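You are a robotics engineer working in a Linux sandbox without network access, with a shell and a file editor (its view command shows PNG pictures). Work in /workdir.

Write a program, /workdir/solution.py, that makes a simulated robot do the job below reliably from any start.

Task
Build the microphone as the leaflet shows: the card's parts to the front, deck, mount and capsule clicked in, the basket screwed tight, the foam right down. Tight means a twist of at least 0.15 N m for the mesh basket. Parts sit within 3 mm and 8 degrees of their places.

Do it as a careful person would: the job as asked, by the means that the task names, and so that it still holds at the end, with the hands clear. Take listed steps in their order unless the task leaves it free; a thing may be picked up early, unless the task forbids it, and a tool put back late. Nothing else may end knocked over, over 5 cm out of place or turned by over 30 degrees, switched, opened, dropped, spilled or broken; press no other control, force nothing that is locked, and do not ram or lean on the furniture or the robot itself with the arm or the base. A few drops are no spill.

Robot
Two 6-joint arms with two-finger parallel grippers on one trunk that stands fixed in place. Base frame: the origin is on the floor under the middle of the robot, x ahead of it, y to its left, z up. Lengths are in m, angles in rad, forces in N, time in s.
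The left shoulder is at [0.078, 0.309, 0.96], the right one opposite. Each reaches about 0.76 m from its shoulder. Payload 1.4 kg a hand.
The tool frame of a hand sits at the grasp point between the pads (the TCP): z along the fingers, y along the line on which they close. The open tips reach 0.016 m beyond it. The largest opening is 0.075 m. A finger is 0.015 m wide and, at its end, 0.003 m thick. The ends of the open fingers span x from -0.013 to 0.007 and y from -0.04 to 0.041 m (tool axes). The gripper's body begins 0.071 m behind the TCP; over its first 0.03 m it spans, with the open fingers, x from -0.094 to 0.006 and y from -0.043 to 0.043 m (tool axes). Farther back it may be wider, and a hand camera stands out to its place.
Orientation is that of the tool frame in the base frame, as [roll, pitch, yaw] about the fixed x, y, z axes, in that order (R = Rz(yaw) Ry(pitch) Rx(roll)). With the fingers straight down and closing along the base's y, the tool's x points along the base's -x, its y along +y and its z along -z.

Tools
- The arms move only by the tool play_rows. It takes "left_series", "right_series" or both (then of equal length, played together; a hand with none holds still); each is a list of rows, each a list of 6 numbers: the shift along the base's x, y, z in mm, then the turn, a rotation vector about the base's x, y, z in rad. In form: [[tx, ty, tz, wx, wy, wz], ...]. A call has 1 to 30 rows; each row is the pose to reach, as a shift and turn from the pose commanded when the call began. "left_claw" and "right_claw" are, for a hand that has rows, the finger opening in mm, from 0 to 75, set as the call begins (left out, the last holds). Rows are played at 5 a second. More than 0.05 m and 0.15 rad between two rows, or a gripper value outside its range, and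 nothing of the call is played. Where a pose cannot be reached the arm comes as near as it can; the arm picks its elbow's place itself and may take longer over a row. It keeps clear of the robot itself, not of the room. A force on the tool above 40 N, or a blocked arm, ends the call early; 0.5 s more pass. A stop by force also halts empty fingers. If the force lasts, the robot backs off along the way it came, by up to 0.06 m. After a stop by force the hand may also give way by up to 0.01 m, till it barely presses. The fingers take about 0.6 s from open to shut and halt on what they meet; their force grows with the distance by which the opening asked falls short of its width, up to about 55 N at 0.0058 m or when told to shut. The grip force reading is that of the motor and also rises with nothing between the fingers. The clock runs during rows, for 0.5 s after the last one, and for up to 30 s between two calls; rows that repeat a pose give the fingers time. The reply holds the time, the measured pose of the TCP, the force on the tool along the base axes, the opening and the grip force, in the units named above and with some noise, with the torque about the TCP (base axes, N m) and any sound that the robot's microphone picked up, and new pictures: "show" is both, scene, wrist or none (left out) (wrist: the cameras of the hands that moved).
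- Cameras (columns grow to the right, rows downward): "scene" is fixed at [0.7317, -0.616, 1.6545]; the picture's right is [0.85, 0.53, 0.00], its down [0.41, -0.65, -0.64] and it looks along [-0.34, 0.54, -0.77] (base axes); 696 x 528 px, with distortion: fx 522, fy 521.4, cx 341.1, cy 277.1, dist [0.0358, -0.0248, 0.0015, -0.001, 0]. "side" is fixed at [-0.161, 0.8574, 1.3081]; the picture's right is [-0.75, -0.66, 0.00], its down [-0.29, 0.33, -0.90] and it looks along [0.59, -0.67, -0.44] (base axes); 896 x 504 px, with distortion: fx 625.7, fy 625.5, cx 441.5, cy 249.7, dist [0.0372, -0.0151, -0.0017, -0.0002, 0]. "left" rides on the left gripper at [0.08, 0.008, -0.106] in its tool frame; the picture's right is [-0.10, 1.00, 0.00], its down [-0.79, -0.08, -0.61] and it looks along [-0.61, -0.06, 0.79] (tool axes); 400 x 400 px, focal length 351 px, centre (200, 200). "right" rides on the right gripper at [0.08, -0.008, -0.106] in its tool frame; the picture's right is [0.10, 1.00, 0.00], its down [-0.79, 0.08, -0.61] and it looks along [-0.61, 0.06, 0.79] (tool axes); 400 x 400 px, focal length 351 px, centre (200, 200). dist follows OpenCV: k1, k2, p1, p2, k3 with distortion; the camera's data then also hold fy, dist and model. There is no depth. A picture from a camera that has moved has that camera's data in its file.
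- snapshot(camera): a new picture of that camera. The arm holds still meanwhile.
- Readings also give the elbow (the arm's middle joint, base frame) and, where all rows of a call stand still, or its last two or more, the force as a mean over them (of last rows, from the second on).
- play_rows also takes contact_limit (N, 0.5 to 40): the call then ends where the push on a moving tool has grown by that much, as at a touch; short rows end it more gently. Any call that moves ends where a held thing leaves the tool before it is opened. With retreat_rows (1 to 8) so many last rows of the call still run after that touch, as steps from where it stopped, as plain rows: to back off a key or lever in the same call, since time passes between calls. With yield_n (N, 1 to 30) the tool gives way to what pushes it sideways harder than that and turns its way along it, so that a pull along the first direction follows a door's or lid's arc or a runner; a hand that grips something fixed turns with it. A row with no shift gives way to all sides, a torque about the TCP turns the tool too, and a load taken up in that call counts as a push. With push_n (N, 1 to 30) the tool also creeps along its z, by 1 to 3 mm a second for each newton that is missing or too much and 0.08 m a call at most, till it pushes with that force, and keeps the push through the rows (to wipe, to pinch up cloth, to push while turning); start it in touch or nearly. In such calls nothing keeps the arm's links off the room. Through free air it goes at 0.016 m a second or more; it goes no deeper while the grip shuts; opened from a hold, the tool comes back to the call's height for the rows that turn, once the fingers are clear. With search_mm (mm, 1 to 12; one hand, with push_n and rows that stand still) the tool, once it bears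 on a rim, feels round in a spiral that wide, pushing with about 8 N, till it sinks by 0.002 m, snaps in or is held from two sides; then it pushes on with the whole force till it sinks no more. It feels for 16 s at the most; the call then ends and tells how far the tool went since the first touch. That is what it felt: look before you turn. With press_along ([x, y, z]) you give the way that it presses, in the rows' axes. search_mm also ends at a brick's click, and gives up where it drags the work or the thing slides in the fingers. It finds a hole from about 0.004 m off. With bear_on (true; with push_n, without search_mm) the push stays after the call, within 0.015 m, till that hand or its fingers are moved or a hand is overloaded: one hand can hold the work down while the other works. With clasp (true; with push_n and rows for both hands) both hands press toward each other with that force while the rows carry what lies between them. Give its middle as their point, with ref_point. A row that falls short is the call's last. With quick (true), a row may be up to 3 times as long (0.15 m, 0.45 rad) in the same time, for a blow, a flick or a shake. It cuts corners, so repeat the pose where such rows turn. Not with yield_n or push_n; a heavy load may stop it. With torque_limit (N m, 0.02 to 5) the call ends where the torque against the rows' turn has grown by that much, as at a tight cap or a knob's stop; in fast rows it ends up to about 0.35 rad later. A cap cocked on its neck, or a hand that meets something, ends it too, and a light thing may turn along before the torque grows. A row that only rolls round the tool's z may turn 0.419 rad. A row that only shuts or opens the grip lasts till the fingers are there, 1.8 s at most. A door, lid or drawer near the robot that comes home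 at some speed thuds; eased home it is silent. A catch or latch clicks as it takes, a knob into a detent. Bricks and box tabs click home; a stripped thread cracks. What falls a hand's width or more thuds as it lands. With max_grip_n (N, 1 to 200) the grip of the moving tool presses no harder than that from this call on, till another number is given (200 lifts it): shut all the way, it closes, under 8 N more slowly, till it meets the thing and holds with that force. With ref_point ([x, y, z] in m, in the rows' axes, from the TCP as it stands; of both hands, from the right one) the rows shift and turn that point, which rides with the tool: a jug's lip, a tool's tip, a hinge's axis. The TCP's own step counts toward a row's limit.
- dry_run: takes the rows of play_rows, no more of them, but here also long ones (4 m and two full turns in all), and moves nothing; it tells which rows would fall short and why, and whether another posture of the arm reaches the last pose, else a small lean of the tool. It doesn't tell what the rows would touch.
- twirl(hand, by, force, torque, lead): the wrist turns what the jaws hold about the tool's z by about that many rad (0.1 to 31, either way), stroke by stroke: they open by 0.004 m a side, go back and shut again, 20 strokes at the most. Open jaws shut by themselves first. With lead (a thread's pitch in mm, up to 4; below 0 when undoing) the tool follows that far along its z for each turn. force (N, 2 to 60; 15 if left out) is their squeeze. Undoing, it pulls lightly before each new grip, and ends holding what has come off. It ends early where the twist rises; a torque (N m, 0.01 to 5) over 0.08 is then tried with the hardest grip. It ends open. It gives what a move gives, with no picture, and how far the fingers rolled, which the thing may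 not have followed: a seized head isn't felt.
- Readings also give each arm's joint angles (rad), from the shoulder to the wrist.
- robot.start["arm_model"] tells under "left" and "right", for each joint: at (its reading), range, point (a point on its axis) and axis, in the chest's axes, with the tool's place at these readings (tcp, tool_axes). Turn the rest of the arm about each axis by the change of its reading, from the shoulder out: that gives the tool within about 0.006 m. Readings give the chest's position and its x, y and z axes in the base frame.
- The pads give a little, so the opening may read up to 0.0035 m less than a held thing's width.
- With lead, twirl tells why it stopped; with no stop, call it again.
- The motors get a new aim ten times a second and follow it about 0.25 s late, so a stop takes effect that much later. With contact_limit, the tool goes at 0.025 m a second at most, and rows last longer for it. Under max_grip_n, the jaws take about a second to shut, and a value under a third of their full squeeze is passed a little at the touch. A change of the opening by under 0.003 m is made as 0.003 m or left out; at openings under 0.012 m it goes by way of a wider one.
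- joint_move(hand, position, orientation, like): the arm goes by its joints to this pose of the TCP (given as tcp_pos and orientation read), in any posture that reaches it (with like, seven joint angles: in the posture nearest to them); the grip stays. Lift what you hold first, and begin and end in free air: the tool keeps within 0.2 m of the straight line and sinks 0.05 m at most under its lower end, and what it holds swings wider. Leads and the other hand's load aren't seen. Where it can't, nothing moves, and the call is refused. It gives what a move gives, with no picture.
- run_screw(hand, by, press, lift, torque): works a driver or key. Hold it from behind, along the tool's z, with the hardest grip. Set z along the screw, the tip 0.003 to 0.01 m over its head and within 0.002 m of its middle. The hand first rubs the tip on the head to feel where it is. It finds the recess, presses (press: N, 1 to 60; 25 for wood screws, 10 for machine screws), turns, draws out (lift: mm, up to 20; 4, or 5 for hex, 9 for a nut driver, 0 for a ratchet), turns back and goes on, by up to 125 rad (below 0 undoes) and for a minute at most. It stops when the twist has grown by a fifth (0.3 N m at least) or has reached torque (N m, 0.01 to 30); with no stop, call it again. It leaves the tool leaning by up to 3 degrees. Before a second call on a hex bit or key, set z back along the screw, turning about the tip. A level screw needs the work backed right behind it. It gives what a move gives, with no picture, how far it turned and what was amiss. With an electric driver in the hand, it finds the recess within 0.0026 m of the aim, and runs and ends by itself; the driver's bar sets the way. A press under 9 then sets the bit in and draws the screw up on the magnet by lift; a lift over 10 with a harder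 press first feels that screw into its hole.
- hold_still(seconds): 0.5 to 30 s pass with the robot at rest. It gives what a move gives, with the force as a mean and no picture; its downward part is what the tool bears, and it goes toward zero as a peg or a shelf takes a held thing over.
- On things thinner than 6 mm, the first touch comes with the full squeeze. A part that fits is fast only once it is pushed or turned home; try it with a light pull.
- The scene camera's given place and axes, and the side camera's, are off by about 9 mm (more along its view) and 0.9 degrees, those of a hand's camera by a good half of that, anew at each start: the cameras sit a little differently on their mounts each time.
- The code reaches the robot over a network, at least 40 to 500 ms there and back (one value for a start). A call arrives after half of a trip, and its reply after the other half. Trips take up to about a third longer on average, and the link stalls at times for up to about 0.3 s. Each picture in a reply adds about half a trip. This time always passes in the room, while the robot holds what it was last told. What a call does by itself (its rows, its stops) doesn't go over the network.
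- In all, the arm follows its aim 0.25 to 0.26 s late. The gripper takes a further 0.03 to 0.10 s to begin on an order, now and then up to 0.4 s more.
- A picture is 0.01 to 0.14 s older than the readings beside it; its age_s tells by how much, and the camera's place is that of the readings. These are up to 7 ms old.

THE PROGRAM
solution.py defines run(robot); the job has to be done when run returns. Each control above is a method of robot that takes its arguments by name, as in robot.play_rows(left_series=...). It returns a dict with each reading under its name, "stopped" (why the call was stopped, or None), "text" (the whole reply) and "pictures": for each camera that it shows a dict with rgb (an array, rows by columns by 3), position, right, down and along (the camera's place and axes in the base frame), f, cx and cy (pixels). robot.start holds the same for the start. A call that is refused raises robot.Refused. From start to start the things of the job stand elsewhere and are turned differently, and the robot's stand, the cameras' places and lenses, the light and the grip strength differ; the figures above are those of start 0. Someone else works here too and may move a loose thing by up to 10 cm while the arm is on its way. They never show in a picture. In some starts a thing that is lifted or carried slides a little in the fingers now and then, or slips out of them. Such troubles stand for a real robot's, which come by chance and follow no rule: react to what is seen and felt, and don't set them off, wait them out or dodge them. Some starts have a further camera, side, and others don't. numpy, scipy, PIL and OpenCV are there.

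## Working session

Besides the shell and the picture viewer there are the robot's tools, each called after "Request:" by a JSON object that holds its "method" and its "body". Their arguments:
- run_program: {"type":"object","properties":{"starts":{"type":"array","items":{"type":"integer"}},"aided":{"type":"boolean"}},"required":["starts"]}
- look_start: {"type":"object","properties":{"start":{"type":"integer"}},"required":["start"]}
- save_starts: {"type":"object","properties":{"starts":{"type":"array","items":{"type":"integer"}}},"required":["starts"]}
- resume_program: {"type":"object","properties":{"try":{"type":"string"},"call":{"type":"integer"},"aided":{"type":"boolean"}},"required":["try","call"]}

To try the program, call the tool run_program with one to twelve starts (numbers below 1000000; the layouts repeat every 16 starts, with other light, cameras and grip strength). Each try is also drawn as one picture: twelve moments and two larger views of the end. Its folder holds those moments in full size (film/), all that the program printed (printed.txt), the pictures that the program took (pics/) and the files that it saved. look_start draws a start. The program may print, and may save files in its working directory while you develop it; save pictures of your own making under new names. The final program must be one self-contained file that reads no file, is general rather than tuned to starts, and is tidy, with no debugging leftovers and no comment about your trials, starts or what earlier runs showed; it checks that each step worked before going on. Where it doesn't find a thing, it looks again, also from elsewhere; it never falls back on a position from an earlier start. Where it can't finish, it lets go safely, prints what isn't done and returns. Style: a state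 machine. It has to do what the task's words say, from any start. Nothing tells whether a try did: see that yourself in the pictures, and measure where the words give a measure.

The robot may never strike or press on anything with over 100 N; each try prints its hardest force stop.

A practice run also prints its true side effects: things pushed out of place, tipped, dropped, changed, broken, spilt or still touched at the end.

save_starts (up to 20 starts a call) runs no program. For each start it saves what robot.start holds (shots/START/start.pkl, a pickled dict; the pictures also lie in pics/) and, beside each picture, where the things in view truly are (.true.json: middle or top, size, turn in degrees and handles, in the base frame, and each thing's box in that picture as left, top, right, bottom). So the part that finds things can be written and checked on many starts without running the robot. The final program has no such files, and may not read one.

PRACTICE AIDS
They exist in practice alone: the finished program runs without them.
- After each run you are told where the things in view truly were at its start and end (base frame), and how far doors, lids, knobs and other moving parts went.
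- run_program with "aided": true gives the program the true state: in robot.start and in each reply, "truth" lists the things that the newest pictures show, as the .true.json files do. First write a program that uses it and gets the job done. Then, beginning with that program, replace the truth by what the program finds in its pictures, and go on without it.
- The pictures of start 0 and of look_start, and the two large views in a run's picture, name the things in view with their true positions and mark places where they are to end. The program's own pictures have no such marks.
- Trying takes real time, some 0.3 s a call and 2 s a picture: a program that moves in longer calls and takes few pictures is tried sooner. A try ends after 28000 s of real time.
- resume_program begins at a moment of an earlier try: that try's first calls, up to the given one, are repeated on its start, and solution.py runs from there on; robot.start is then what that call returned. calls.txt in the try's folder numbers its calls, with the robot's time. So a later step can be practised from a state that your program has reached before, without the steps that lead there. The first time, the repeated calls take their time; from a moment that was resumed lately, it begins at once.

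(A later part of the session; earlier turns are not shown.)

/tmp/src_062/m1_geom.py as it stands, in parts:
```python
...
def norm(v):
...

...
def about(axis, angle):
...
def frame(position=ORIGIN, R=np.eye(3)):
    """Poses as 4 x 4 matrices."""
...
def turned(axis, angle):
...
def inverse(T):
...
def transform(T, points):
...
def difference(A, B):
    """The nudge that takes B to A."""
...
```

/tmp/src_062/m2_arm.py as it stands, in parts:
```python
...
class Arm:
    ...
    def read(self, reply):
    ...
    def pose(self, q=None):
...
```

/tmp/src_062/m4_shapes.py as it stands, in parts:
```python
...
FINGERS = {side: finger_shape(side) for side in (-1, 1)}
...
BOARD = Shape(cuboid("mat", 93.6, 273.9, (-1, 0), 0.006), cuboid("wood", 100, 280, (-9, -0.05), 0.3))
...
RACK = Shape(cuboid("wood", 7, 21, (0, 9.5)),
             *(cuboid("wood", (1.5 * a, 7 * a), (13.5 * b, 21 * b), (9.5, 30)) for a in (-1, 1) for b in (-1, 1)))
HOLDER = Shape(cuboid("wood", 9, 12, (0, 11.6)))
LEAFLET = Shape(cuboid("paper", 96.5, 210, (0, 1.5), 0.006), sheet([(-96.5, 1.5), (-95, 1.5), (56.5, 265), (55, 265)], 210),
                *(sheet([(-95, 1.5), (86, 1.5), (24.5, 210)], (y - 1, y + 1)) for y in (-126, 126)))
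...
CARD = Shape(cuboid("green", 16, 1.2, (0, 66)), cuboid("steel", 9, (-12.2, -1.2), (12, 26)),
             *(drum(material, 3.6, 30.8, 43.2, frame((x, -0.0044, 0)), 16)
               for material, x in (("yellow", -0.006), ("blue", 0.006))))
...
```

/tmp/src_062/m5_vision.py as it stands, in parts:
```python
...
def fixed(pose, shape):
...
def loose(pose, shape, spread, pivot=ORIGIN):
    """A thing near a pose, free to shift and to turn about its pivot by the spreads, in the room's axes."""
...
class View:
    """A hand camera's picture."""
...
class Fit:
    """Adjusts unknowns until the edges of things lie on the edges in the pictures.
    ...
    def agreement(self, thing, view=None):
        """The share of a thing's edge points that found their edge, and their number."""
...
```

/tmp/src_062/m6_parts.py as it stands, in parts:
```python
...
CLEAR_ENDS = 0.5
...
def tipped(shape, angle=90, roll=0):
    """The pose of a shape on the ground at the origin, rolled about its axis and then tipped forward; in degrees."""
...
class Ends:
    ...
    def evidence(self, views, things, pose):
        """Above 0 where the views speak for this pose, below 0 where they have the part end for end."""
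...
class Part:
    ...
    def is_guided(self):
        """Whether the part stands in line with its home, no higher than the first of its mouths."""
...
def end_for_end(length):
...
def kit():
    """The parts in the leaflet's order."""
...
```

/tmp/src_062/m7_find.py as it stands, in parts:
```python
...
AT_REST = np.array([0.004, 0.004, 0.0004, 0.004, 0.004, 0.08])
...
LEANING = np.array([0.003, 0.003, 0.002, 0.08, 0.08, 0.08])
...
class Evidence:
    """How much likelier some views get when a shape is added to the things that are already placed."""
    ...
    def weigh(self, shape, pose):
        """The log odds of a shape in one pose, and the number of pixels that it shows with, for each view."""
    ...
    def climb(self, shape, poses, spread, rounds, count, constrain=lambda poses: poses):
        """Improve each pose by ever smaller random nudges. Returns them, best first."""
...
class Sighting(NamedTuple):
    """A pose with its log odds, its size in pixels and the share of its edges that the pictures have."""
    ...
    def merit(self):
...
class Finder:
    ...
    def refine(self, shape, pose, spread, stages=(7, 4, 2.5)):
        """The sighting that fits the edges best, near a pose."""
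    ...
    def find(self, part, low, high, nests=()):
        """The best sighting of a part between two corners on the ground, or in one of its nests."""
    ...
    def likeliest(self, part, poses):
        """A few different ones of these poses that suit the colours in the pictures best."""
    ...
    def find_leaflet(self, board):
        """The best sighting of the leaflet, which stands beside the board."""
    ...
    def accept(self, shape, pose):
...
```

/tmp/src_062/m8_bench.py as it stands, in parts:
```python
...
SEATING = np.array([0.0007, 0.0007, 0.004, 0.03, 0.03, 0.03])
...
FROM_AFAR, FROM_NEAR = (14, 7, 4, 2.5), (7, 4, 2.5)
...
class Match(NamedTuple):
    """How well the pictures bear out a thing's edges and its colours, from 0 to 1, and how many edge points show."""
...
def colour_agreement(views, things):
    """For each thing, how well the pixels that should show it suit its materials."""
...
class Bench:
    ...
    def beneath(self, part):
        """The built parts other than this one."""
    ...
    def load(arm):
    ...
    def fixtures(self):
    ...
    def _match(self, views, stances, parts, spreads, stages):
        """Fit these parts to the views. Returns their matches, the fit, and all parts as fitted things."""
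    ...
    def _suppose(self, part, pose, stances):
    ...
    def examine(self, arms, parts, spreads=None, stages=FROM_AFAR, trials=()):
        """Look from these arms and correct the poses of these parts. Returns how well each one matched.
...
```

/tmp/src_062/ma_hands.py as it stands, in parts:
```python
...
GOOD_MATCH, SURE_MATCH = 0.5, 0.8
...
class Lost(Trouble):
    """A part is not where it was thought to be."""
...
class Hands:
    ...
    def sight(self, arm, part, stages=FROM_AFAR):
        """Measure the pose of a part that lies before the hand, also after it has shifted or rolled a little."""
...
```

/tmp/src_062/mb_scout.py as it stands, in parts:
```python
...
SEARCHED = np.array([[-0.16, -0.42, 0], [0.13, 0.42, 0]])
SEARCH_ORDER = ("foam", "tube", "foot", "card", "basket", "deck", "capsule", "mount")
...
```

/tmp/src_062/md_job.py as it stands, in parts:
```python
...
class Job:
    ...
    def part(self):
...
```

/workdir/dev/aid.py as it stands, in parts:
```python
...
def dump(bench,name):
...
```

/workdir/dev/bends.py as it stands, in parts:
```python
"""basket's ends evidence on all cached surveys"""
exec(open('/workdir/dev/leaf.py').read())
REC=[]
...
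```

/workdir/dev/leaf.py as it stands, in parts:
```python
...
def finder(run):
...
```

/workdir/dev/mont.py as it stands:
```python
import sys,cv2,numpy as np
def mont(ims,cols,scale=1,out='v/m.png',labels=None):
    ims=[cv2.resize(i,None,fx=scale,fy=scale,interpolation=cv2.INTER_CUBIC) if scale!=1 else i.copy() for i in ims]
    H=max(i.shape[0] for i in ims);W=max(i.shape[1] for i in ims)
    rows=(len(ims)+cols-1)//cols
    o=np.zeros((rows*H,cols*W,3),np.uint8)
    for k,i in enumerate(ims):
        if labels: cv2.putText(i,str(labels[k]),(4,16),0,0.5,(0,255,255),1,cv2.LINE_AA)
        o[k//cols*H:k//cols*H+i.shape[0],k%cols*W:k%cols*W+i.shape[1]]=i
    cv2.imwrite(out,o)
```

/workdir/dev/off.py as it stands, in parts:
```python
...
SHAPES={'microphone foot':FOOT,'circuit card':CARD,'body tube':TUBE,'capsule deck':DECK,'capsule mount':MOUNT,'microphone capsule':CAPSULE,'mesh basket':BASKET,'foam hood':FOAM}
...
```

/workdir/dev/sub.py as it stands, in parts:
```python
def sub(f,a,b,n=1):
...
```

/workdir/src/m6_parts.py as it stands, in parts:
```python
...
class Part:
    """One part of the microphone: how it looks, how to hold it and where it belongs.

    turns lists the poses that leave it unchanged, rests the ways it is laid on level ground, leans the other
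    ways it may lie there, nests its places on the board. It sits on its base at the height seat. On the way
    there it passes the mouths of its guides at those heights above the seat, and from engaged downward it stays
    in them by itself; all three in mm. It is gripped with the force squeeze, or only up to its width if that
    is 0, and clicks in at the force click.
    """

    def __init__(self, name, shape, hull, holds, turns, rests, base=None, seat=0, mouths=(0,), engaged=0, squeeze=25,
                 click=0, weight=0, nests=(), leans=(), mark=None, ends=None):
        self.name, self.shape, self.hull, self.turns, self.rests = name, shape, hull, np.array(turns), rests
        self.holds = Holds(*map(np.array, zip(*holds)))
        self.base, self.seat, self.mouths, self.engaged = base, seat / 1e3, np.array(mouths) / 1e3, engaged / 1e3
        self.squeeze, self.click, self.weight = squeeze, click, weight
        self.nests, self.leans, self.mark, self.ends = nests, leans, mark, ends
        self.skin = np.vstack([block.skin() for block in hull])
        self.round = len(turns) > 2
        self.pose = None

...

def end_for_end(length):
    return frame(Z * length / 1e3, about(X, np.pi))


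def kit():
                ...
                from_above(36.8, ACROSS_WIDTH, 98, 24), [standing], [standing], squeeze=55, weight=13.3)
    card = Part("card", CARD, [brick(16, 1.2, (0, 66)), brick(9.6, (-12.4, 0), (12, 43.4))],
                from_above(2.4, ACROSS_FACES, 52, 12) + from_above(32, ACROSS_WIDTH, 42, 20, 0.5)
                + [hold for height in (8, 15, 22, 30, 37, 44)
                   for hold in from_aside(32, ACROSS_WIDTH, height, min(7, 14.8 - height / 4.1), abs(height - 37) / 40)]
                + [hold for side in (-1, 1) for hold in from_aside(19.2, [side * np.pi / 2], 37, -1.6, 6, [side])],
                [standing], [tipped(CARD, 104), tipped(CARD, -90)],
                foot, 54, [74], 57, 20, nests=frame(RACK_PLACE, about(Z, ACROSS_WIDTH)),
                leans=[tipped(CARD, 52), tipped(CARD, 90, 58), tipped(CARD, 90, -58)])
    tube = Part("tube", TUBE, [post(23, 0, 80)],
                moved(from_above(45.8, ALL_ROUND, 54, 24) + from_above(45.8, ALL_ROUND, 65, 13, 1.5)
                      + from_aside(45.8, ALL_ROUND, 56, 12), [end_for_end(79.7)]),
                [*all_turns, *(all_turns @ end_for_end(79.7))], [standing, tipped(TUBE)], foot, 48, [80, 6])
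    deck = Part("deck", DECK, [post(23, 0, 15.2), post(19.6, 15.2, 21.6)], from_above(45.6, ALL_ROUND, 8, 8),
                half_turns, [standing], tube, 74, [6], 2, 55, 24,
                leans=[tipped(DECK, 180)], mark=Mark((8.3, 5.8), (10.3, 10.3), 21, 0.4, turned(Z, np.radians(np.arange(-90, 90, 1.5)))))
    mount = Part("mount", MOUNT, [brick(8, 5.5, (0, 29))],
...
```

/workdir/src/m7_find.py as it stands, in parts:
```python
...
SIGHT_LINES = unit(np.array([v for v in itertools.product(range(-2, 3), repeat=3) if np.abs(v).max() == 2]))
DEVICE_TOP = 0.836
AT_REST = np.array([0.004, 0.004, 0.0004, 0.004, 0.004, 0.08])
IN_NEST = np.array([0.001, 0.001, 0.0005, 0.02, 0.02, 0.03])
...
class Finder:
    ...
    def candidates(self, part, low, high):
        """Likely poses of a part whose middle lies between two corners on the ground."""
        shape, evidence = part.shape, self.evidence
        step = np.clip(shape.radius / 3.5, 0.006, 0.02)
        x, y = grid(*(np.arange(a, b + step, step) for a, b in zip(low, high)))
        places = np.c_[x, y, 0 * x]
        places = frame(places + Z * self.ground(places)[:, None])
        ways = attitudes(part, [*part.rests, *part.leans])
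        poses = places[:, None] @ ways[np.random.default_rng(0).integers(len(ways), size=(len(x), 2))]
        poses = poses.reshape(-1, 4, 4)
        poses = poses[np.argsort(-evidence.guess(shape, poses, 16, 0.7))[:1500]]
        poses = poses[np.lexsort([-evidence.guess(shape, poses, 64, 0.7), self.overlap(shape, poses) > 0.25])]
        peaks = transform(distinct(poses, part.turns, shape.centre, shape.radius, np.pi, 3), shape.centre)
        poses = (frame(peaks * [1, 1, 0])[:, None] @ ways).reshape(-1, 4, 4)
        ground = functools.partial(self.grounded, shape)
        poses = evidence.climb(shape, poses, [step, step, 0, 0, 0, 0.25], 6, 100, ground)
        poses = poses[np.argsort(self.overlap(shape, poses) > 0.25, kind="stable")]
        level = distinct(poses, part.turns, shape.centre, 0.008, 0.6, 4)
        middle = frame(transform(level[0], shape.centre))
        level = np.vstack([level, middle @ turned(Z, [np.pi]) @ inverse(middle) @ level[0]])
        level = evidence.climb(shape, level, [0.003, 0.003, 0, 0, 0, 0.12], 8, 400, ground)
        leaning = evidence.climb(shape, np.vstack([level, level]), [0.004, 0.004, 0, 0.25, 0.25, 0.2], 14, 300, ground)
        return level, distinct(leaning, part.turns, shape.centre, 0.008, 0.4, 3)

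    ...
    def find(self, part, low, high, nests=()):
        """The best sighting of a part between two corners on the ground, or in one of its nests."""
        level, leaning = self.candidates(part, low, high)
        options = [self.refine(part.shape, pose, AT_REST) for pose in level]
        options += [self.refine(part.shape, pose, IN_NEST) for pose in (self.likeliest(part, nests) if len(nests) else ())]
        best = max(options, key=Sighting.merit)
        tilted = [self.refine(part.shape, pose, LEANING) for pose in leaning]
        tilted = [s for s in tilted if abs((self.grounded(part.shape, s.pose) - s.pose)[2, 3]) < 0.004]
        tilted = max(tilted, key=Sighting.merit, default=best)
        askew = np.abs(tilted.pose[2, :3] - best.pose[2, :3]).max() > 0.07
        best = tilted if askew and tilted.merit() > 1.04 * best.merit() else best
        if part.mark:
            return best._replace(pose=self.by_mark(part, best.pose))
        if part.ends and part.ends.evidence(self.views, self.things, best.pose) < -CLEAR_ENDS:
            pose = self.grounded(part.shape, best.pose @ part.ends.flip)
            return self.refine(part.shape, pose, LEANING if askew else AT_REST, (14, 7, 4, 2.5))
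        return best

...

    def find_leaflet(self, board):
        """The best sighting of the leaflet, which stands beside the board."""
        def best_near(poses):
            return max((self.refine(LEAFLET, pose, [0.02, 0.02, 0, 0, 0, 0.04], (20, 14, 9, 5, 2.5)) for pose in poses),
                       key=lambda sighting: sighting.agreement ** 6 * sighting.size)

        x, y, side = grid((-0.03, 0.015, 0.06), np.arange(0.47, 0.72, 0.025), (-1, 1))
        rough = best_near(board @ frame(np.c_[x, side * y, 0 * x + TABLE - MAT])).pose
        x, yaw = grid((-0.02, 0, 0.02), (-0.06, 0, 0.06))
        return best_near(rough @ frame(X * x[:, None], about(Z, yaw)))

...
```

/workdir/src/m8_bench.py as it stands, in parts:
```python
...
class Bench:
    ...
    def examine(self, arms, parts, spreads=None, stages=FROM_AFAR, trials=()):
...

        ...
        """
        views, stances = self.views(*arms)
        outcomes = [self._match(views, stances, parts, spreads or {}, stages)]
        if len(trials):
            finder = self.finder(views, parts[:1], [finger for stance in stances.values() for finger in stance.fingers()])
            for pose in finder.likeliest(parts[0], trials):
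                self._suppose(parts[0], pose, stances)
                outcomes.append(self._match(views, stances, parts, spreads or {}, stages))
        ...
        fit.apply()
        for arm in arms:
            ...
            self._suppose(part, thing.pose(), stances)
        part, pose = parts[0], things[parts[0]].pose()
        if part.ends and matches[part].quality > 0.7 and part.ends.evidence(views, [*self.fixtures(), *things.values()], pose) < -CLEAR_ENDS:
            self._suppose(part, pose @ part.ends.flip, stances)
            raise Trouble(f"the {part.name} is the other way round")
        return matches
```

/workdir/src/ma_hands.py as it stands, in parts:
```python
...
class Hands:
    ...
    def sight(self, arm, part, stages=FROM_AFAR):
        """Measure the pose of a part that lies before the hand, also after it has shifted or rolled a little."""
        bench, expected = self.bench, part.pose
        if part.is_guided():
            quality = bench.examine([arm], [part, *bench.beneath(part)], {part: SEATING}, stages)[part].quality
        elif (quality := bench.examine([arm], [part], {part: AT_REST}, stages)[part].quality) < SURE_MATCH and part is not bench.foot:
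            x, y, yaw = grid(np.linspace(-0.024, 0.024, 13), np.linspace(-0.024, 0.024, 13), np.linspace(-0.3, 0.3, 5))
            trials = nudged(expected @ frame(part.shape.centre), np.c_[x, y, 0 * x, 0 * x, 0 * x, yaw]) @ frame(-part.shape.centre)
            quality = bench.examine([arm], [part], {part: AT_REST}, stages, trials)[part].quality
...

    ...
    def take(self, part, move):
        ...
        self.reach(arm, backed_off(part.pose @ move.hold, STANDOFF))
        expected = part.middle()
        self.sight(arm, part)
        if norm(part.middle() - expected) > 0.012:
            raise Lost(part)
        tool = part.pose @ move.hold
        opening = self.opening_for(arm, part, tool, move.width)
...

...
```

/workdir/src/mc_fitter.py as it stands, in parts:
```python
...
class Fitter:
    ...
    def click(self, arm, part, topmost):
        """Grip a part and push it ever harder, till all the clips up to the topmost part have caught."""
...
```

```bash
cd /workdir && cat > dev/twin0.py <<'E'
exec(open('/workdir/dev/leaf.py').read())
NAME=dict(zip(SHAPES.values(),SHAPES))
TW=frame(Z*0.066,about(Y,np.pi))
for run in sys.argv[1:]:
    c,V,F=finder(run);B=c['board'];s=F.find_leaflet(B);F.accept(LEAFLET,s.pose)
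    for p in sorted(kit(),key=lambda p:SEARCH_ORDER.index(p.name)):
        s=F.find(p,*transform(B,SEARCHED)[:,:2],np.array([B@n for n in p.nests]))
        if p.name=='card':
            t=c['T'].get(NAME[p.shape])
            o=F.refine(p.shape,s.pose@TW,LEANING)
            m=frame(transform(s.pose,p.shape.centre));h=F.refine(p.shape,m@turned(Z,np.pi)@inverse(m)@s.pose,AT_REST)
            f=lambda s:f'tilt{np.degrees(np.arccos(s.pose[2,2])):.0f} a{s.agreement:.2f} o{s.odds:.0f} n{s.size:.0f} m{s.merit():.0f}'
            print(run,'true',t['tilt'],'|',f(s),'| twin',f(o),'| half',f(h),flush=True);break
        F.accept(p.shape,s.pose)
E
export OMP_NUM_THREADS=1; (python3 dev/twin0.py 062_start110 010_start30 009_start0 009_start1 009_start2 044_start45 & python3 dev/twin0.py 044_start46 051_start78 051_start72 052_start87 052_start89 051_start83; wait)
```

```text
062_start110 true 52 | tilt127 a0.74 o17649 n8799 m13038 | twin tilt52 a0.73 o17647 n8773 m12740 | half tilt127 a0.14 o4077 n4832 m280
044_start46 true 52 | tilt52 a0.77 o20579 n9020 m15853 | twin tilt127 a0.76 o20519 n9022 m15371 | half tilt52 a0.14 o3204 n3822 m217
010_start30 true 52 | tilt52 a0.82 o22602 n10461 m19218 | twin tilt128 a0.81 o22597 n10461 m18655 | half tilt52 a0.19 o7570 n5798 m795
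051_start78 true 52 | tilt52 a0.66 o13901 n7105 m8583 | twin tilt128 a0.65 o13881 n7146 m8479 | half tilt52 a0.10 o1441 n4522 m93
009_start0 true 104 | tilt104 a0.86 o35781 n16270 m32443 | twin tilt76 a0.87 o35636 n16199 m32736 | half tilt104 a0.27 o25725 n13872 m4207
051_start72 true 104 | tilt104 a0.94 o21305 n8903 m21792 | twin tilt75 a0.94 o21365 n8965 m21990 | half tilt104 a0.49 o15204 n6702 m5963
009_start1 true 104 | tilt104 a0.73 o14664 n6435 m10367 | twin tilt75 a0.77 o14341 n6230 m10994 | half tilt104 a0.16 o6107 n7650 m533
052_start87 true 104 | tilt104 a0.82 o26385 n14880 m22963 | twin tilt76 a0.80 o26349 n14850 m22082 | half tilt104 a0.31 o17271 n11399 m3580
009_start2 true 1 | tilt1 a0.88 o15064 n9535 m14771 | twin tilt179 a0.46 o2938 n9012 m1742 | half tilt1 a0.39 o-357 n9363 m688
052_start89 true 104 | tilt104 a0.97 o10795 n5416 m11876 | twin tilt75 a0.97 o10739 n5414 m11815 | half tilt104 a0.39 o5914 n3710 m1729
044_start45 true 104 | tilt104 a0.82 o17640 n9316 m15050 | twin tilt76 a0.84 o17278 n9117 m15411 | half tilt104 a0.41 o12625 n8464 m4036
051_start83 true 1 | tilt1 a0.80 o8556 n4949 m7191 | twin tilt179 a0.42 o2212 n4446 m950 | half tilt1 a0.16 o-1990 n4710 m90
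```

```bash
cd /workdir && grep -n "def flat_views" -A16 dev/off.py; sed -n 1,30p dev/dims.py | cut -c1-260; ls runs/*/ex.pkl | wc -l
```

```text
90:def flat_views(c):
91-    V=[Flat(c,i) for i in range(len(c['rgb']))]
92-    if 'tint' in c:
93-        for v in V: v.balance(c['tint'][v.hand])
94-    return V
"""usage: dims.py PART RUN...: bundle-adjusts the solids of a part's shape over the examines of these runs"""
import glob,pickle,sys,os
for _f in sorted(glob.glob('/workdir/src/m*.py')): exec(compile(open(_f).read(),_f,'exec'))
np.set_printoptions(precision=1,suppress=True,linewidth=190)
name=sys.argv[1];parts={p.name:p for p in kit()}
SH={k:p.shape for k,p in parts.items()};SH.update({'f+':FINGERS[1],'f-':FINGERS[-1],'BOARD':BOARD,'RACK':RACK,'HOLDER':HOLDER,'LEAFLET':LEAFLET})
class St:
    def __init__(s,cam): s.cam=cam;s.arm=s;s.camera_seat=s.errors=None
    def carrying(s,*a): return fixed(s.cam,None)
    def fingers(s): return []
data=[]
for run in sys.argv[2:]:
    d=pickle.load(open(f'/workdir/runs/{run}/log.pkl','rb'))
    for e in pickle.load(open(f'/workdir/runs/{run}/ex.pkl','rb')):
        if name.isupper():
            T=dict(e['views'][0]['hiding'])[name];near=[]
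            for v in e['views']:
                l=transform(inverse(v['camera']),T[:3,3]);u=l[:2]/l[2]*351+200
                if 0<l[2]<.3 and 20<u[0]<380 and 20<u[1]<290: near.append(v)
            if not near: continue
            e['views']=near;e['views'][0]['matched'].append((name,T))
        elif name not in e['q'] or e['q'][name][1]<60: continue
        pics=d['log'][e['call']-1-d['base']]['reply']['pictures']
        vs=[(View(St(v['camera']),pics[v['hand']],v['tint']),[(k,T) for k,T in v['matched']+v['hiding'] if k!=name]) for v in e['views']]
        data.append(dict(tag=(run,e['call']),pose=dict(e['views'][0]['matched'])[name],views=vs));data[-1]['p0']=data[-1]['pose']
data=data[::1+len(data)//40]
shape=SH[name];S=len(shape.solids);base=[s.corners for s in shape.solids];theta=np.zeros((S,6))
FIX=eval(os.environ.get('FIX','[0]'));half=np.array([np.ptp(c,axis=0)/2 for c in base]);mid=np.array([(c.max(0)+c.min(0))/2 for c in base])
def build():
    return Shape(*(Solid(MATERIALS[s.material],mid[k]+theta[k,:3]+(base[k]-mid[k])*(1+theta[k,3:]/half[k])) for k,s in enumerate(shape.solids)))
83
```

```bash
cd /workdir && cat > dev/twin1.py <<'E'
import glob,pickle,sys,os
for _f in sorted(glob.glob('/workdir/src/m*.py')): exec(compile(open(_f).read(),_f,'exec'))
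parts={p.name:p for p in kit()}
SH={k:p.shape for k,p in parts.items()};SH.update({'f+':FINGERS[1],'f-':FINGERS[-1],'BOARD':BOARD,'RACK':RACK,'HOLDER':HOLDER,'LEAFLET':LEAFLET})
class St:
    def __init__(s,cam): s.cam=cam;s.arm=s;s.camera_seat=s.errors=None
    def carrying(s,*a): return fixed(s.cam,None)
    def fingers(s): return []
if not os.path.exists('/tmp/cardex.pkl'):
    data=[]
    for f in sorted(glob.glob('/workdir/runs/*/ex.pkl')):
        run=f.split('/')[-2]
        if run<'043' or not os.path.exists(f'/workdir/runs/{run}/log.pkl'): continue
        try: E=[e for e in pickle.load(open(f,'rb')) if e['part']=='card']
        except Exception: continue
        if not E: continue
        d=pickle.load(open(f'/workdir/runs/{run}/log.pkl','rb'))
        for e in E:
            pics=d['log'][e['call']-1-d['base']]['reply']['pictures']
            for v in e['views']: v['pic']=dict(pics[v['hand']],rgb=cv2.imencode('.png',pics[v['hand']]['rgb'])[1])
            e['run']=run;data.append(e)
    pickle.dump(data,open('/tmp/cardex.pkl','wb'))
data=pickle.load(open('/tmp/cardex.pkl','rb'))
def views(e): return [View(St(v['camera']),dict(v['pic'],rgb=cv2.imdecode(v['pic']['rgb'],1)),v['tint']) for v in e['views']]
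def things(e): 
    v=e['views'][0];return [fixed(T,SH[k]) for k,T in v['matched']+v['hiding'] if k!='card'],dict(v['matched'])['card']
TW=frame(Z*0.066,about(Y,np.pi))
if sys.argv[0].endswith('twin1.py'):
  print(len(data));out=[]
  for e in data:
    if len(e['views'])<2: continue
    V=views(e);th,pose=things(e);ev=Evidence(V,th)
    a,b=ev.weigh(CARD,pose),ev.weigh(CARD,pose@TW)
    ca,cb=(colour_agreement(V,[fixed(p,CARD),*th])[0] for p in (pose,pose@TW))
    out.append((e['run'],e['call'],e['q']['card'],(a[0]-b[0]),a[1],ca,cb))
  pickle.dump(out,open('/tmp/tw1.pkl','wb'))
  out.sort(key=lambda o:o[3].sum())
  for o in out[:25]+out[25::20]: print(o[0],o[1],np.round(o[2],2),o[3].round(),o[4],round(o[5],2),round(o[6],2))
E
export OMP_NUM_THREADS=1; time python3 dev/twin1.py
```

```text
386
062_start110 120 [  0.65 202.     0.62] [   9. -815.] [14852.   848.] 0.62 0.62
062_start110 127 [  0.65 188.     0.59] [   0. -775.] [15076.   830.] 0.59 0.59
062_start110 136 [  0.74 162.     0.6 ] [  18. -739.] [15328.   781.] 0.6 0.61
062_start110 139 [  0.7  179.     0.61] [   9. -587.] [15456.   772.] 0.61 0.61
062_start110 113 [  0.58 203.     0.62] [   9. -474.] [14960.   886.] 0.62 0.63
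062_start110 107 [  0.46 235.     0.64] [   0. -368.] [14976.  1049.] 0.64 0.65
051_start72 128 [  0.83 204.     0.76] [   0. -115.] [11572.   752.] 0.76 0.76
051_start72 134 [  0.85 199.     0.75] [  9. -57.] [11600.   776.] 0.75 0.74
048_start76 156 [  0.79 223.     0.81] [-17.  19.] [14184.   905.] 0.81 0.8
045_start57 105 [  0.82 237.     0.79] [-9. 41.] [13196.  1008.] 0.79 0.79
048_start76 148 [  0.84 211.     0.84] [ 9. 42.] [14204.   886.] 0.84 0.84
049_start71 117 [  0.92 199.     0.82] [13. 52.] [12536.   784.] 0.82 0.81
051_start72 117 [  0.76 212.     0.73] [-18. 114.] [11544.   799.] 0.73 0.72
052_start93 119 [  0.87 207.     0.8 ] [  0. 104.] [13164.   749.] 0.8 0.79
062_start104 135 [  0.89 197.     0.71] [  0. 106.] [11736.   745.] 0.71 0.71
048_start73 112 [  0.81 228.     0.8 ] [  0. 142.] [13060.   896.] 0.8 0.8
062_start104 131 [  0.89 203.     0.7 ] [  0. 165.] [11692.   778.] 0.7 0.7
051_start80 129 [  0.93 181.     0.72] [ -9. 187.] [13324.   694.] 0.72 0.71
049_start74 94 [  0.93 187.     0.71] [  0. 179.] [12088.   726.] 0.71 0.71
062_start104 121 [  0.84 202.     0.69] [  0. 198.] [11640.   722.] 0.69 0.68
050_start72 136 [  0.92 198.     0.75] [ -1. 208.] [11760.   851.] 0.75 0.74
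043_start8 123 [  0.95 193.     0.69] [  0. 215.] [12908.   805.] 0.69 0.68
049_start71 154 [  0.96 191.     0.8 ] [  9. 210.] [12472.   810.] 0.8 0.8
045_start57 110 [  0.83 252.     0.78] [-10. 233.] [13224.   996.] 0.78 0.77
049_start74 97 [  0.96 191.     0.73] [  0. 230.] [12080.   710.] 0.73 0.73
049_start71 136 [  0.96 203.     0.79] [  0. 243.] [12444.   800.] 0.79 0.78
052_start92 91 [  0.89 201.     0.71] [ -9. 523.] [12648.   750.] 0.71 0.71
044_start5 111 [  0.81 226.     0.76] [  0. 740.] [14872.   873.] 0.76 0.75
049_start65 102 [  0.74 223.     0.72] [  0. 907.] [12492.   762.] 0.72 0.72
045_start59 95 [  0.87 256.     0.73] [   0. 1620.] [15894.  1372.] 0.73 0.71
049_start68 86 [  0.82 399.     0.72] [4237. 3643.] [3808. 3128.] 0.72 0.45
real	1m15.551s
user	1m10.805s
sys	0m3.506s
```

```bash
cd /workdir && cat > dev/twin2.py <<'E'
exec(open('/workdir/dev/twin1.py').read())
out=[]
for e in data:
    if e['held']: continue
    th,pose=things(e)
    if abs(pose[2,2])>.9: continue
    V=views(e);r=[]
    m=frame(transform(pose,CARD.centre))
    for p in (pose,m@turned(Z,np.pi)@inverse(m)@pose):
        t=loose(p,CARD,AT_REST,pivot=CARD.centre);fit=Fit([(V[0],[t],th)],t.unknowns,FROM_AFAR)
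        r.append(Match(*fit.agreement(t),colour_agreement(V,[t,*th])[0]))
    out.append((r[0].merit()/max(r[1].merit(),1e-3),e['run'],e['call'],round(np.degrees(np.arccos(pose[2,2]))),Match(*e['q']['card']).quality,r))
out.sort(key=lambda o:o[0]);print(len(out))
for o in out[:22]: print(f'{o[0]:.2f}',*o[1:4],f'q{o[4]:.2f}',[f'{m.edges:.2f}/{m.colours:.2f}/{m.points}' for m in o[5]])
print([(o[1],o[2],round(o[4],2),round(o[0],2)) for o in out if o[4]<.85])
E
export OMP_NUM_THREADS=1; time python3 dev/twin2.py
```

```text
137
0.00 048_start71 95 104 q0.00 ['0.00/0.20/121', '0.00/0.20/122']
0.37 062_start110 92 104 q0.73 ['0.57/0.89/129', '0.91/0.95/137']
0.38 062_start110 93 104 q0.74 ['0.58/0.90/129', '0.92/0.96/136']
0.40 062_start110 88 104 q0.74 ['0.61/0.87/96', '0.96/0.89/101']
0.41 062_start110 87 104 q0.76 ['0.62/0.87/96', '0.96/0.89/101']
1.46 052_start97 113 104 q0.97 ['0.97/0.94/136', '0.80/0.93/137']
1.51 050_start71 94 104 q0.84 ['0.86/0.66/125', '0.70/0.65/125']
1.56 050_start78 88 104 q0.97 ['0.97/0.93/127', '0.78/0.93/129']
1.68 043_start5 416 104 q0.77 ['0.61/0.92/135', '0.49/0.87/127']
1.72 051_start81 155 104 q0.89 ['0.82/0.91/130', '0.65/0.84/125']
1.72 044_start33 89 104 q0.97 ['0.96/0.95/136', '0.74/0.93/134']
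1.74 045_start59 79 104 q0.91 ['0.96/0.74/136', '0.73/0.73/136']
1.77 048_start65 85 104 q0.88 ['0.81/0.90/134', '0.62/0.82/130']
1.78 050_start75 81 104 q0.86 ['0.89/0.64/129', '0.67/0.64/132']
1.78 043_start5 127 104 q0.77 ['0.62/0.90/134', '0.48/0.83/130']
1.79 050_start69 103 104 q0.79 ['0.65/0.94/138', '0.50/0.87/131']
1.80 049_start65 89 104 q0.88 ['0.80/0.89/137', '0.62/0.81/128']
1.80 043_start5 368 104 q0.77 ['0.64/0.92/132', '0.48/0.85/130']
1.81 043_start5 256 104 q0.77 ['0.63/0.93/137', '0.48/0.87/129']
1.88 043_start5 308 104 q0.78 ['0.64/0.92/140', '0.48/0.85/132']
1.89 044_start5 97 104 q0.78 ['0.65/0.90/140', '0.49/0.84/131']
1.90 049_start71 104 104 q0.93 ['0.98/0.80/124', '0.71/0.79/124']
[('048_start71', 95, np.float64(0.0), np.float64(0.0)), ('062_start110', 92, np.float64(0.73), np.float64(0.37)), ('062_start110', 93, np.float64(0.74), np.float64(0.38)), ('062_start110', 88, np.float64(0.74), np.float64(0.4)), ('062_start110', 87, np.float64(0.76), np.float64(0.41)), ('050_start71', 94, np.float64(0.84), np.float64(1.51)), ('043_start5', 416, np.float64(0.77), np.float64(1.68)), ('043_start5', 127, np.float64(0.77), np.float64(1.78)), ('050_start69', 103, np.float64(0.79), np.float64(1.79)), ('043_start5', 368, np.float64(0.77), np.float64(1.8)), ('043_start5', 256, np.float64(0.77), np.float64(1.81)), ('043_start5', 308, np.float64(0.78), np.float64(1.88)), ('044_start5', 97, np.float64(0.78), np.float64(1.89)), ('043_start5', 340, np.float64(0.77), np.float64(1.95)), ('050_start69', 102, np.float64(0.8), np.float64(2.35)), ('052_start93', 93, np.float64(0.65), np.float64(2.37)), ('044_start45', 79, np.float64(0.68), np.float64(3.03)), ('048_start77', 85, np.float64(0.81), np.float64(3.05)), ('052_start93', 92, np.float64(0.62), np.float64(3.09)), ('062_start107',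 64, np.float64(0.84), np.float64(5.61)), ('049_start65', 65, np.float64(0.77), np.float64(5.74)), ('048_start65', 60, np.float64(0.81), np.float64(6.34)), ('050_start75', 63, np.float64(0.85), np.float64(6.38)), ('051_start81', 134, np.float64(0.79), np.float64(6.45)), ('044_start33', 65, np.float64(0.82), np.float64(6.7)), ('051_start81', 133, np.float64(0.79), np.float64(7.76)), ('049_start65', 64, np.float64(0.79), np.float64(7.89)), ('045_start57', 68, np.float64(0.83), np.float64(8.12)), ('052_start89', 67, np.float64(0.84), np.float64(9.04)), ('052_start97', 110, np.float64(0.85), np.float64(9.55)), ('051_start81', 152, np.float64(0.85), np.float64(9.76)), ('053_start103', 142, np.float64(0.8), np.float64(11.1)), ('052_start97', 81, np.float64(0.81), np.float64(15.63)), ('053_start108', 53, np.float64(0.85), np.float64(133.98))]
real	0m28.619s
user	0m28.095s
sys	0m0.497s
```

```bash
cd /workdir && cat > /tmp/e.py <<'E'
exec(open('dev/sub.py').read())
sub('m6','''    is 0, and clicks in at the force click.
    """
''','''    is 0, and clicks in at the force click. twins take it to other poses that look the same from some sides.
    """
''')
sub('m6','''click=0, weight=0, nests=(), leans=(), mark=None, ends=None):''','''click=0, weight=0, nests=(), leans=(), mark=None, ends=None, twins=()):''')
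sub('m6','''        self.nests, self.leans, self.mark, self.ends = nests, leans, mark, ends
''','''        self.nests, self.leans, self.mark, self.ends, self.twins = nests, leans, mark, ends, twins
''')
sub('m6','''leans=[tipped(CARD, 52), tipped(CARD, 90, 58), tipped(CARD, 90, -58)])''','''leans=[tipped(CARD, 52), tipped(CARD, 90, 58), tipped(CARD, 90, -58)], twins=[end_for_end(66, Y)])''')
sub('m6','''def end_for_end(length):
    return frame(Z * length / 1e3, about(X, np.pi))
''','''def end_for_end(length, axis=X):
    return frame(Z * length / 1e3, about(axis, np.pi))


def swivelled(shape, pose):
    """A pose with half a turn about the vertical through the shape's middle."""
    middle = frame(transform(pose, shape.centre))
    return middle @ turned(Z, np.pi) @ inverse(middle) @ pose
''')
sub('m7','''        middle = frame(transform(level[0], shape.centre))
        level = np.vstack([level, middle @ turned(Z, [np.pi]) @ inverse(middle) @ level[0]])
        level = evidence.climb(shape, level, [0.003''','''        level = evidence.climb(shape, np.array([*level, swivelled(shape, level[0])]), [0.003''')
sub('m7','''        tilted = [self.refine(part.shape, pose, LEANING) for pose in leaning]
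''','''        tilted = [self.refine(part.shape, pose, LEANING) for pose in leaning]
        tilted += [self.refine(part.shape, s.pose @ twin, LEANING) for s in tilted for twin in part.twins]
''')
sub('m7','''        tilted = max(tilted, key=Sighting.merit, default=best)
''','''        tilted = max(tilted, key=lambda s: s.merit() * (1 + UPRIGHT_BONUS * s.pose[2, 2]), default=best)
''')
sub('m7','''DEVICE_TOP = 0.836
''','''DEVICE_TOP, UPRIGHT_BONUS, CLEAR_TWIN = 0.836, 0.05, 400
''')
sub('m7','''    def find_leaflet(self, board):''','''    def reversals(self, part, pose):
        """Those twins of a part's pose that suit the colours in the pictures clearly better."""
        own, *others = (self.evidence.weigh(part.shape, pose @ twin)[0].sum() for twin in (np.eye(4), *part.twins))
        return [twin for twin, odds in zip(part.twins, others) if odds > own + CLEAR_TWIN]

    def find_leaflet(self, board):''')
sub('m8','''        outcomes = [self._match(views, stances, parts, spreads or {}, stages)]
        if len(trials):
            finder = self.finder(views, parts[:1], [finger for stance in stances.values() for finger in stance.fingers()])
            for pose in finder.likeliest(parts[0], trials):
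''','''        outcomes = [self._match(views, stances, parts, spreads or {}, stages)]
        fingers = [finger for stance in stances.values() for finger in stance.fingers()]
        if len(trials):
            for pose in self.finder(views, parts[:1], fingers).likeliest(parts[0], trials):
''')
sub('m8','''        part, pose = parts[0], things[parts[0]].pose()
        if part.ends and matches[part].quality > 0.7 and part.ends.evidence(views, [*self.fixtures(), *things.values()], pose) < -CLEAR_ENDS:
            self._suppose(part, pose @ part.ends.flip, stances)
            raise''','''        part, pose = parts[0], things[parts[0]].pose()
        flips = self.finder(views, [part], fingers).reversals(part, pose) if part.twins and len(views) > 1 else []
        if part.ends and matches[part].quality > 0.7 and part.ends.evidence(views, [*self.fixtures(), *things.values()], pose) < -CLEAR_ENDS:
            flips.append(part.ends.flip)
        if flips:
            self._suppose(part, pose @ flips[0], stances)
            raise''')
sub('ma','''        bench, expected = self.bench, part.pose
        if part.is_guided():
            quality = bench.examine([arm], [part, *bench.beneath(part)], {part: SEATING}, stages)[part].quality
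        elif (quality := bench.examine([arm], [part], {part: AT_REST}, stages)[part].quality) < SURE_MATCH and part is not bench.foot:
''','''        bench, expected = self.bench, part.pose
        rivals = np.array([swivelled(part.shape, expected)] if part.twins else [])
        if part.is_guided():
            quality = bench.examine([arm], [part, *bench.beneath(part)], {part: SEATING}, stages)[part].quality
        elif (quality := bench.examine([arm], [part], {part: AT_REST}, stages, rivals)[part].quality) < SURE_MATCH and part is not bench.foot:
''')
sub('ma','''        expected = part.middle()
        self.sight(arm, part)
        if norm(part.middle() - expected) > 0.012:
            raise Lost(part)
''','''        middle, pose = part.middle(), part.pose
        self.sight(arm, part)
        if norm(part.middle() - middle) > 0.012 or norm(difference(part.pose, pose)[3:]) > 1:
            raise Lost(part)
''')
E
python3 /tmp/e.py; grep -n "def difference" -A8 src/m1_geom.py; grep -n "def rotation_vector" -A8 src/m1_geom.py; cat src/m9_choose.py
```

```text
98:def difference(A, B):
99-    """The nudge that takes B to A."""
100-    turn = A[..., :3, :3] @ np.swapaxes(B[..., :3, :3], -1, -2)
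101-    return np.concatenate([A[..., :3, 3] - B[..., :3, 3], rotation_vector(turn)], -1)
102-
103-
104-def shifted(T, shift):
105-    return frame(T[..., :3, 3] + shift, T[..., :3, :3])
106-
49:def rotation_vector(R):
50-    """Rotation vectors for rotation matrices that turn by less than half a turn."""
51-    v = np.stack([R[..., 2, 1] - R[..., 1, 2], R[..., 0, 2] - R[..., 2, 0], R[..., 1, 0] - R[..., 0, 1]], -1) / 2
52-    cos = (R[..., 0, 0] + R[..., 1, 1] + R[..., 2, 2] - 1) / 2
53-    return unit(v) * np.arctan2(norm(v), cos)[..., None]
54-
55-
56-def about(axis, angle):
57-    return rotation(np.asarray(angle, float)[..., None] * axis)


# ----------------------------------------------------------------------------- choosing holds

LOOKING_OPENING, SPARE_OPENING, RELEASE_OPENING = 0.018, 0.007, 0.008
STANDOFF, LIFT, HOVER = 0.05, 0.04, 0.012
STROKE_STEP, STROKE_OPENING, TAMPING_OPENING = 0.1, 0.014, 0.008


def backed_off(tools, distance):
    """Tool poses drawn away from a part, half upward and half backward."""
    return shifted(tools, unit(Z - tools[..., :3, 2]) * distance)


def lean(tools):
    """How far the fingers point away from straight down."""
    return np.arccos(np.clip(-tools[..., 2, 2], -1, 1))


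def facing_for(card):
    """The foot's yaw at which the card goes in with the side toward the robot that a hand can now get at."""
    return np.copysign(np.pi / 2, card.pose[:3, 1] @ (Z - X / 2))


class Transfer(NamedTuple):
    """An arm, a hold on a part, and where the part goes with it: to a goal on the mat, or else home.

    The hold is given for the part after one of its turns. With through it can press the part right in;
    with sliding it does not lift the part.
    """
    cost: float
    arm: Arm
    hold: np.ndarray
    width: float
    goal: np.ndarray = None
    turn: np.ndarray = np.eye(4)
    through: bool = False
    sliding: bool = False


def cheapest(moves):
    return min((move for move in moves if np.isfinite(move.cost)), key=lambda move: move.cost, default=None)


class Chooser:
    """Finds the arm and the hold for a part's next move; a part in a hand keeps both.

    With daring it uses up so many of the safety margins round the things and at the ends of the joints' ranges.
    With sliding it finds short moves over the mat, for a part that is too heavy to carry so far out.
    """

    def __init__(self, bench, part, daring=0, sliding=False):
        self.bench, self.part, self.blocks, self.sliding = bench, part, bench.blocks([part]), sliding
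        self.bystanders = bench.bystanders(part)
        self.holder = bench.holder(part)
        self.arms, self.holds = list(bench.rig.arms.values()), part.holds
        self.least_gap = (-0.003 if self.holder else 0.0008) - 0.0025 * daring
        self.least_room = (0.02 if self.holder else 0.08) / (1 + daring)
        if self.holder:
            self.arms = [self.holder]
            self.holds = Holds(inverse(self.holder.grip)[None], np.array([self.holder.opening]), np.zeros(1))

    def _rate(self, arm, stages, wanted):
        """What it costs to pass through the stages, each a table of tool poses by hold with the fingers' play."""
        solved = [arm.solve(tools) for tools, _ in stages]
        room = np.min([room for _, room in solved], 0)
        failures = self.bench.failures_near(arm, stages[0][0])
        usable = wanted & (room > self.least_room) & (failures < 3)
        gap, berth = np.full((2, *room.shape), 0.02)
        for (q, _), (_, play) in zip(solved, stages):
            for width in np.unique(self.holds.widths):
                rows = usable & (self.holds.widths == width)
                if rows.any():
                    space = Space(arm, self.blocks, opening=min(width + play, WIDE_OPEN))
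                    gap[rows] = np.minimum(gap[rows], space.clearance(q[rows]))
                    rows &= gap > self.least_gap
                    berth[rows] = np.minimum(berth[rows], space.gap(q[rows], self.bystanders))
            usable &= gap > self.least_gap
        cramp = 0.002 / (np.maximum(gap, 0) + 0.002) - 2000 * np.minimum(gap, 0) + 0.01 / np.maximum(berth, 0.001)
        return np.where(usable, 0.12 / np.maximum(room, 0.02) + cramp + 4 * failures, np.inf)

    def _give(self, arm, tools, force):
        """How far the arm gives under a force along the part's axis, as a share of what the robot puts up with."""
        if not force:
            return np.zeros(tools.shape[:-2])
        return force * compliance(arm.solve(tools)[0], inverse(self.holds.poses)[:, :3, 3]) / MOST_GIVE

    def resting(self, arm, poses, wanted=True):
        """Costs of taking the part up from these poses, or of putting it down there, by pose and hold."""
        tools = poses[:, None] @ self.holds.poses
        stages = [(tools, SPARE_OPENING), (backed_off(tools, 0.012), SPARE_OPENING),
                  (backed_off(tools, 0.028), SPARE_OPENING), (backed_off(tools, STANDOFF), LOOKING_OPENING),
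                  (shifted(tools, Z * LIFT * (not self.sliding)), 0)]
        give = self._give(arm, tools, (0.8 if self.sliding else HOISTING) * self.part.weight)
        return self._rate(arm, stages, wanted & (give < 1)) + self.holds.penalties + 0.5 * (1 + tools[..., 2, 2]) + 2 * give ** 2

    def taking(self, arm):
        return np.zeros(1) if self.holder else self.resting(arm, self.part.pose[None])[0]

    def homing(self, arm, turns, wanted=True):
        """Costs of bringing the part to its home, by turn and hold, and which of them can press it right in."""
        part = self.part
        tools = (part.home() @ turns)[:, None] @ self.holds.poses
        upright = wanted & ((turns[:, None] @ self.holds.poses)[..., 2, 3] > part.shape.centre[2] - 0.014)
        give, costs = self._give(arm, tools, part.click), []
        for rise, allowed in ((0, upright & (lean(tools) < (0.55 if part.click else 0.75))), (part.engaged, upright)):
            low = shifted(tools, Z * rise)
            stages = [(low, 0), (low, RELEASE_OPENING), (backed_off(low, 0.04), RELEASE_OPENING),
                      (shifted(tools, Z * (part.mouths[0] + HOVER)), 0)]
            costs.append(self._rate(arm, stages, allowed) + 1.5 * np.minimum(lean(tools), 0.8) ** 2)
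        through = np.isfinite(costs[0])
        return np.where(through, costs[0] + 1.5 * give ** 2, costs[1] + 5), through

    def straight_home(self, turns=None):
        turns, moves = self.part.turns if turns is None else turns, []
        for arm in self.arms:
            taking = self.taking(arm)
            costs, through = self.homing(arm, turns, np.isfinite(taking))
            turn, hold = np.unravel_index((costs + taking).argmin(), costs.shape)
            moves.append(Transfer(costs[turn, hold] + taking[hold], arm, turns[turn] @ self.holds.poses[hold],
                                  self.holds.widths[hold], None, turns[turn], through[turn, hold]))
        return cheapest(moves)

    def to_one_of(self, poses, costs):
        """The cheapest way to put the part down in one of these poses, which have costs of their own."""
        moves = []
        for arm in self.arms if len(poses) else ():
            taking = self.taking(arm)
            total = self.resting(arm, poses, np.isfinite(taking) & np.isfinite(costs)[:, None]) + taking + costs[:, None]
            goal, hold = np.unravel_index(total.argmin(), total.shape)
            moves.append(Transfer(total[goal, hold], arm, self.holds.poses[hold], self.holds.widths[hold], poses[goal],
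                                  sliding=self.sliding))
        return cheapest(moves)

    def room_at(self, poses):
        """How far the part would stay from the things round it, in each of these poses on the mat."""
        raised = np.maximum(transform(poses, self.part.skin), [-1, -1, MAT + 0.004])
        return np.min([block.distance(raised).min(-1) for block in self.blocks if block.top() > MAT + 0.003], 0)

    def spots(self):
        """The part's ways of lying, each at a few places on the mat that are well apart and have room for it."""
        x, y = grid(np.linspace(-0.06, 0.06, 5), np.linspace(-0.24, 0.24, 25))
        places = frame(transform(self.bench.board, np.c_[x, y, 0 * x]))
        chosen = []
        for attitude in attitudes(self.part, self.part.rests):
            options = places @ attitude
            corners = transform(inverse(self.bench.board) @ options, self.part.skin)
            merit = np.minimum(self.room_at(options), 0.04) - 0.1 * norm(places[:, :2, 3] - (0.35, 0))
            merit[(self.room_at(options) < 0.012) | (np.abs(corners[..., :2]) > MAT_HALF).any((1, 2))] = -np.inf
            for _ in range(8):
                if np.isfinite(merit.max()):
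                    chosen.append(options[merit.argmax()])
                    merit[norm(options[:, :3, 3] - chosen[-1][:3, 3]) < 0.05] = -np.inf
        return np.reshape(chosen, (-1, 4, 4))

    def by_way_of_the_mat(self):
        """A move to a pose on the mat from which the part can go straight home, or else to a roomier one."""
        part, poses = self.part, self.spots()
        if not part.round:
            poses = (poses[:, None] @ part.turns).reshape(-1, 4, 4)
        onward = 30 + 10 * norm(poses[:, :2, 3] - (0.35, 0))
        for arm in self.arms if len(poses) else ():
            homing = self.homing(arm, part.turns)[0].min(0)
            onward = np.minimum(onward, (self.resting(arm, poses, np.isfinite(homing)) + homing).min(1))
        return self.to_one_of(poses, onward + 2.0 * (poses[:, 2, 2] > 0.9) * (part.shape is MOUNT))

    def putting_down(self):
        """A move of the held part to a near place on the mat."""
        poses = (self.spots()[:, None] @ self.part.turns).reshape(-1, 4, 4)
        return self.to_one_of(poses, 5 * norm(poses[:, :3, 3] - self.holder.pose()[:3, 3]))

    def next_move(self):
        return self.straight_home() or self.by_way_of_the_mat()

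    def tamping(self):
        """The arm and the tool pose that have the fingertips' front edges on the middle of the part's top."""
        part, options = self.part, []
        azimuth, tilt = grid(ALL_ROUND if part.round else ACROSS_WIDTH, np.radians(np.arange(15, 61, 5)))
        top = part.shape.corners[:, 2].max()
        tools = part.pose @ hold_poses(azimuth, tilt, TIP_HALF * np.cos(tilt), top + TIP_HALF * np.sin(tilt))
        for arm in self.arms:
            q, room = arm.solve(shifted(tools, Z * np.array([0.03, 0, -part.rise()])[:, None, None]))
            gaps = Space(arm, self.blocks, opening=TAMPING_OPENING).clearance(q.reshape(-1, 6)).reshape(room.shape)
            costs = np.where((room.min(0) > 0.05) & (gaps.min(0) > 0.001), tilt + 0.05 / room.min(0), np.inf)
            options.append((costs.min(), arm, tools[costs.argmin()]))
        cost, arm, tool = min(options, key=lambda option: option[0])
        if np.isinf(cost):
            raise Trouble(f"no hand can push the {part.name}")
        return arm, tool

    def screwing_stroke(self):
        """The arm and the tool poses, relative to the part's place, for the longest clockwise stroke round it."""
        place, best = self.part.pose[:3, 3], (-np.inf, None, None)
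        for arm, tilt in itertools.product(self.arms, np.radians(np.arange(15, 46, 5))):
            azimuths = heading(place - SHOULDER[arm.hand]) + np.arange(12, -13, -1) * STROKE_STEP
            tilts = np.full(len(azimuths), tilt)
            holds = hold_poses(azimuths, tilts, 0.013 * np.tan(tilts - 0.2), 0.027)
            q, room = arm.solve(shifted(holds, place))
            gaps = Space(arm, self.blocks, opening=self.holds.widths[0] + STROKE_OPENING).clearance(q)
            calm = np.abs(np.gradient(q[:, 1:4], axis=0)).max(1) < 0.65 * STROKE_STEP
            runs = itertools.groupby(range(len(q)), (calm & (room > 0.18) & (gaps > 0.01)).__getitem__)
            run = max((list(run) for usable, run in runs if usable), key=len, default=[])
            if len(run) > 3:
                best = max(best, (len(run) * STROKE_STEP - 1.3 * abs(tilt - 0.45), arm, holds[run]), key=lambda option: option[0])
        return best[1:]

    def _awkwardness(self, poses):
        """How badly the foot would stand in these poses, for the arms' reach and for room."""
        far = norm(poses[..., None, :2, 3] - np.array([SHOULDER[hand][:2] for hand in HANDS]))
        return 25 * far.max(-1) + 10 * far.min(-1) + 25 * np.maximum(0.03 - self.room_at(poses), 0)

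    def _rehearse(self, foot_pose):
        """How many parts would have no way home, with the foot in this pose."""
        parts, stuck = self.bench.parts, 0
        poses = [part.pose for part in parts]
        self.part.pose = foot_pose
        for part in parts[1:]:
            move = Chooser(self.bench, part).next_move()
            stuck += 1 if move is None else 0.3 * (move.cost > 30)
            part.pose = part.home()
        for part, pose in zip(parts, poses):
            part.pose = pose
        return stuck

    def building_site(self):
        """The pose of the foot at which the arms work best: near them, and turned to suit the way the card lies."""
        yaw = facing_for(self.bench.parts[1])
        x, y = grid(np.linspace(-0.035, 0.035, 6), np.linspace(-0.1, 0.1, 15))
        poses = self.bench.board @ frame(np.c_[x, y, 0 * x], about(Z, yaw))
        poses = poses[self.room_at(poses) > 0.009]
        poses = np.vstack([poses, frame(self.part.pose[None, :3, 3], self.bench.board[:3, :3] @ about(Z, yaw))])
        tried = []
        for pose in distinct(poses[np.argsort(self._awkwardness(poses))], self.part.turns, ORIGIN, 0.025, 1, 5):
            tried.append((self._rehearse(pose), pose))
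            if not tried[-1][0]:
                break
        return min(tried, key=lambda option: option[0])[1]

    def _poses_round(self, site):
        """Poses of the foot on the mat round a site, with room for it."""
        x, y, yaw = grid((-0.02, 0, 0.02), (-0.03, 0, 0.03), np.radians(np.arange(-120, 121, 15)))
        poses = nudged(site, np.c_[x, y, 0 * x, 0 * x, 0 * x, yaw])
        on_board = np.abs(transform(inverse(self.bench.board), poses[:, :3, 3])[:, 0]) < 0.045
        return poses[(self.room_at(poses) > 0.009) & on_board | (x == 0) & (y == 0)]

    def _poses_by_sliding(self):
        """Poses to which the foot can slide in one short move, with room for it on the way."""
        x, y, yaw = grid((-0.06, -0.03, 0), (-0.04, 0, 0.04), np.radians(np.arange(-45, 46, 15)))
        ways = nudged(self.part.pose, np.c_[x, y, 0 * x, 0 * x, 0 * x, yaw] * np.array([0.3, 0.65, 1])[:, None, None])
        on_board = transform(inverse(self.bench.board), ways[-1, :, :3, 3])[:, 0] > -0.045
        return ways[-1, (self.room_at(ways).min(0) > 0.009) & on_board | (x == 0) & (y == 0)]

    def toward(self, site):
        """A move of the foot that brings it nearer to a pose; None if it is near enough or no move helps."""
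        def remoteness(poses):
            return 40 * norm(poses[..., :2, 3] - site[:2, 3]) + 4 * np.abs(heading((inverse(site) @ poses)[..., :2, 0]))

        poses = self._poses_by_sliding() if self.sliding else self._poses_round(site)
        gains = remoteness(self.part.pose) - remoteness(poses)
        return self.to_one_of(poses, np.where(gains > (1.5 if self.sliding else 0.8), -gains, np.inf))
```

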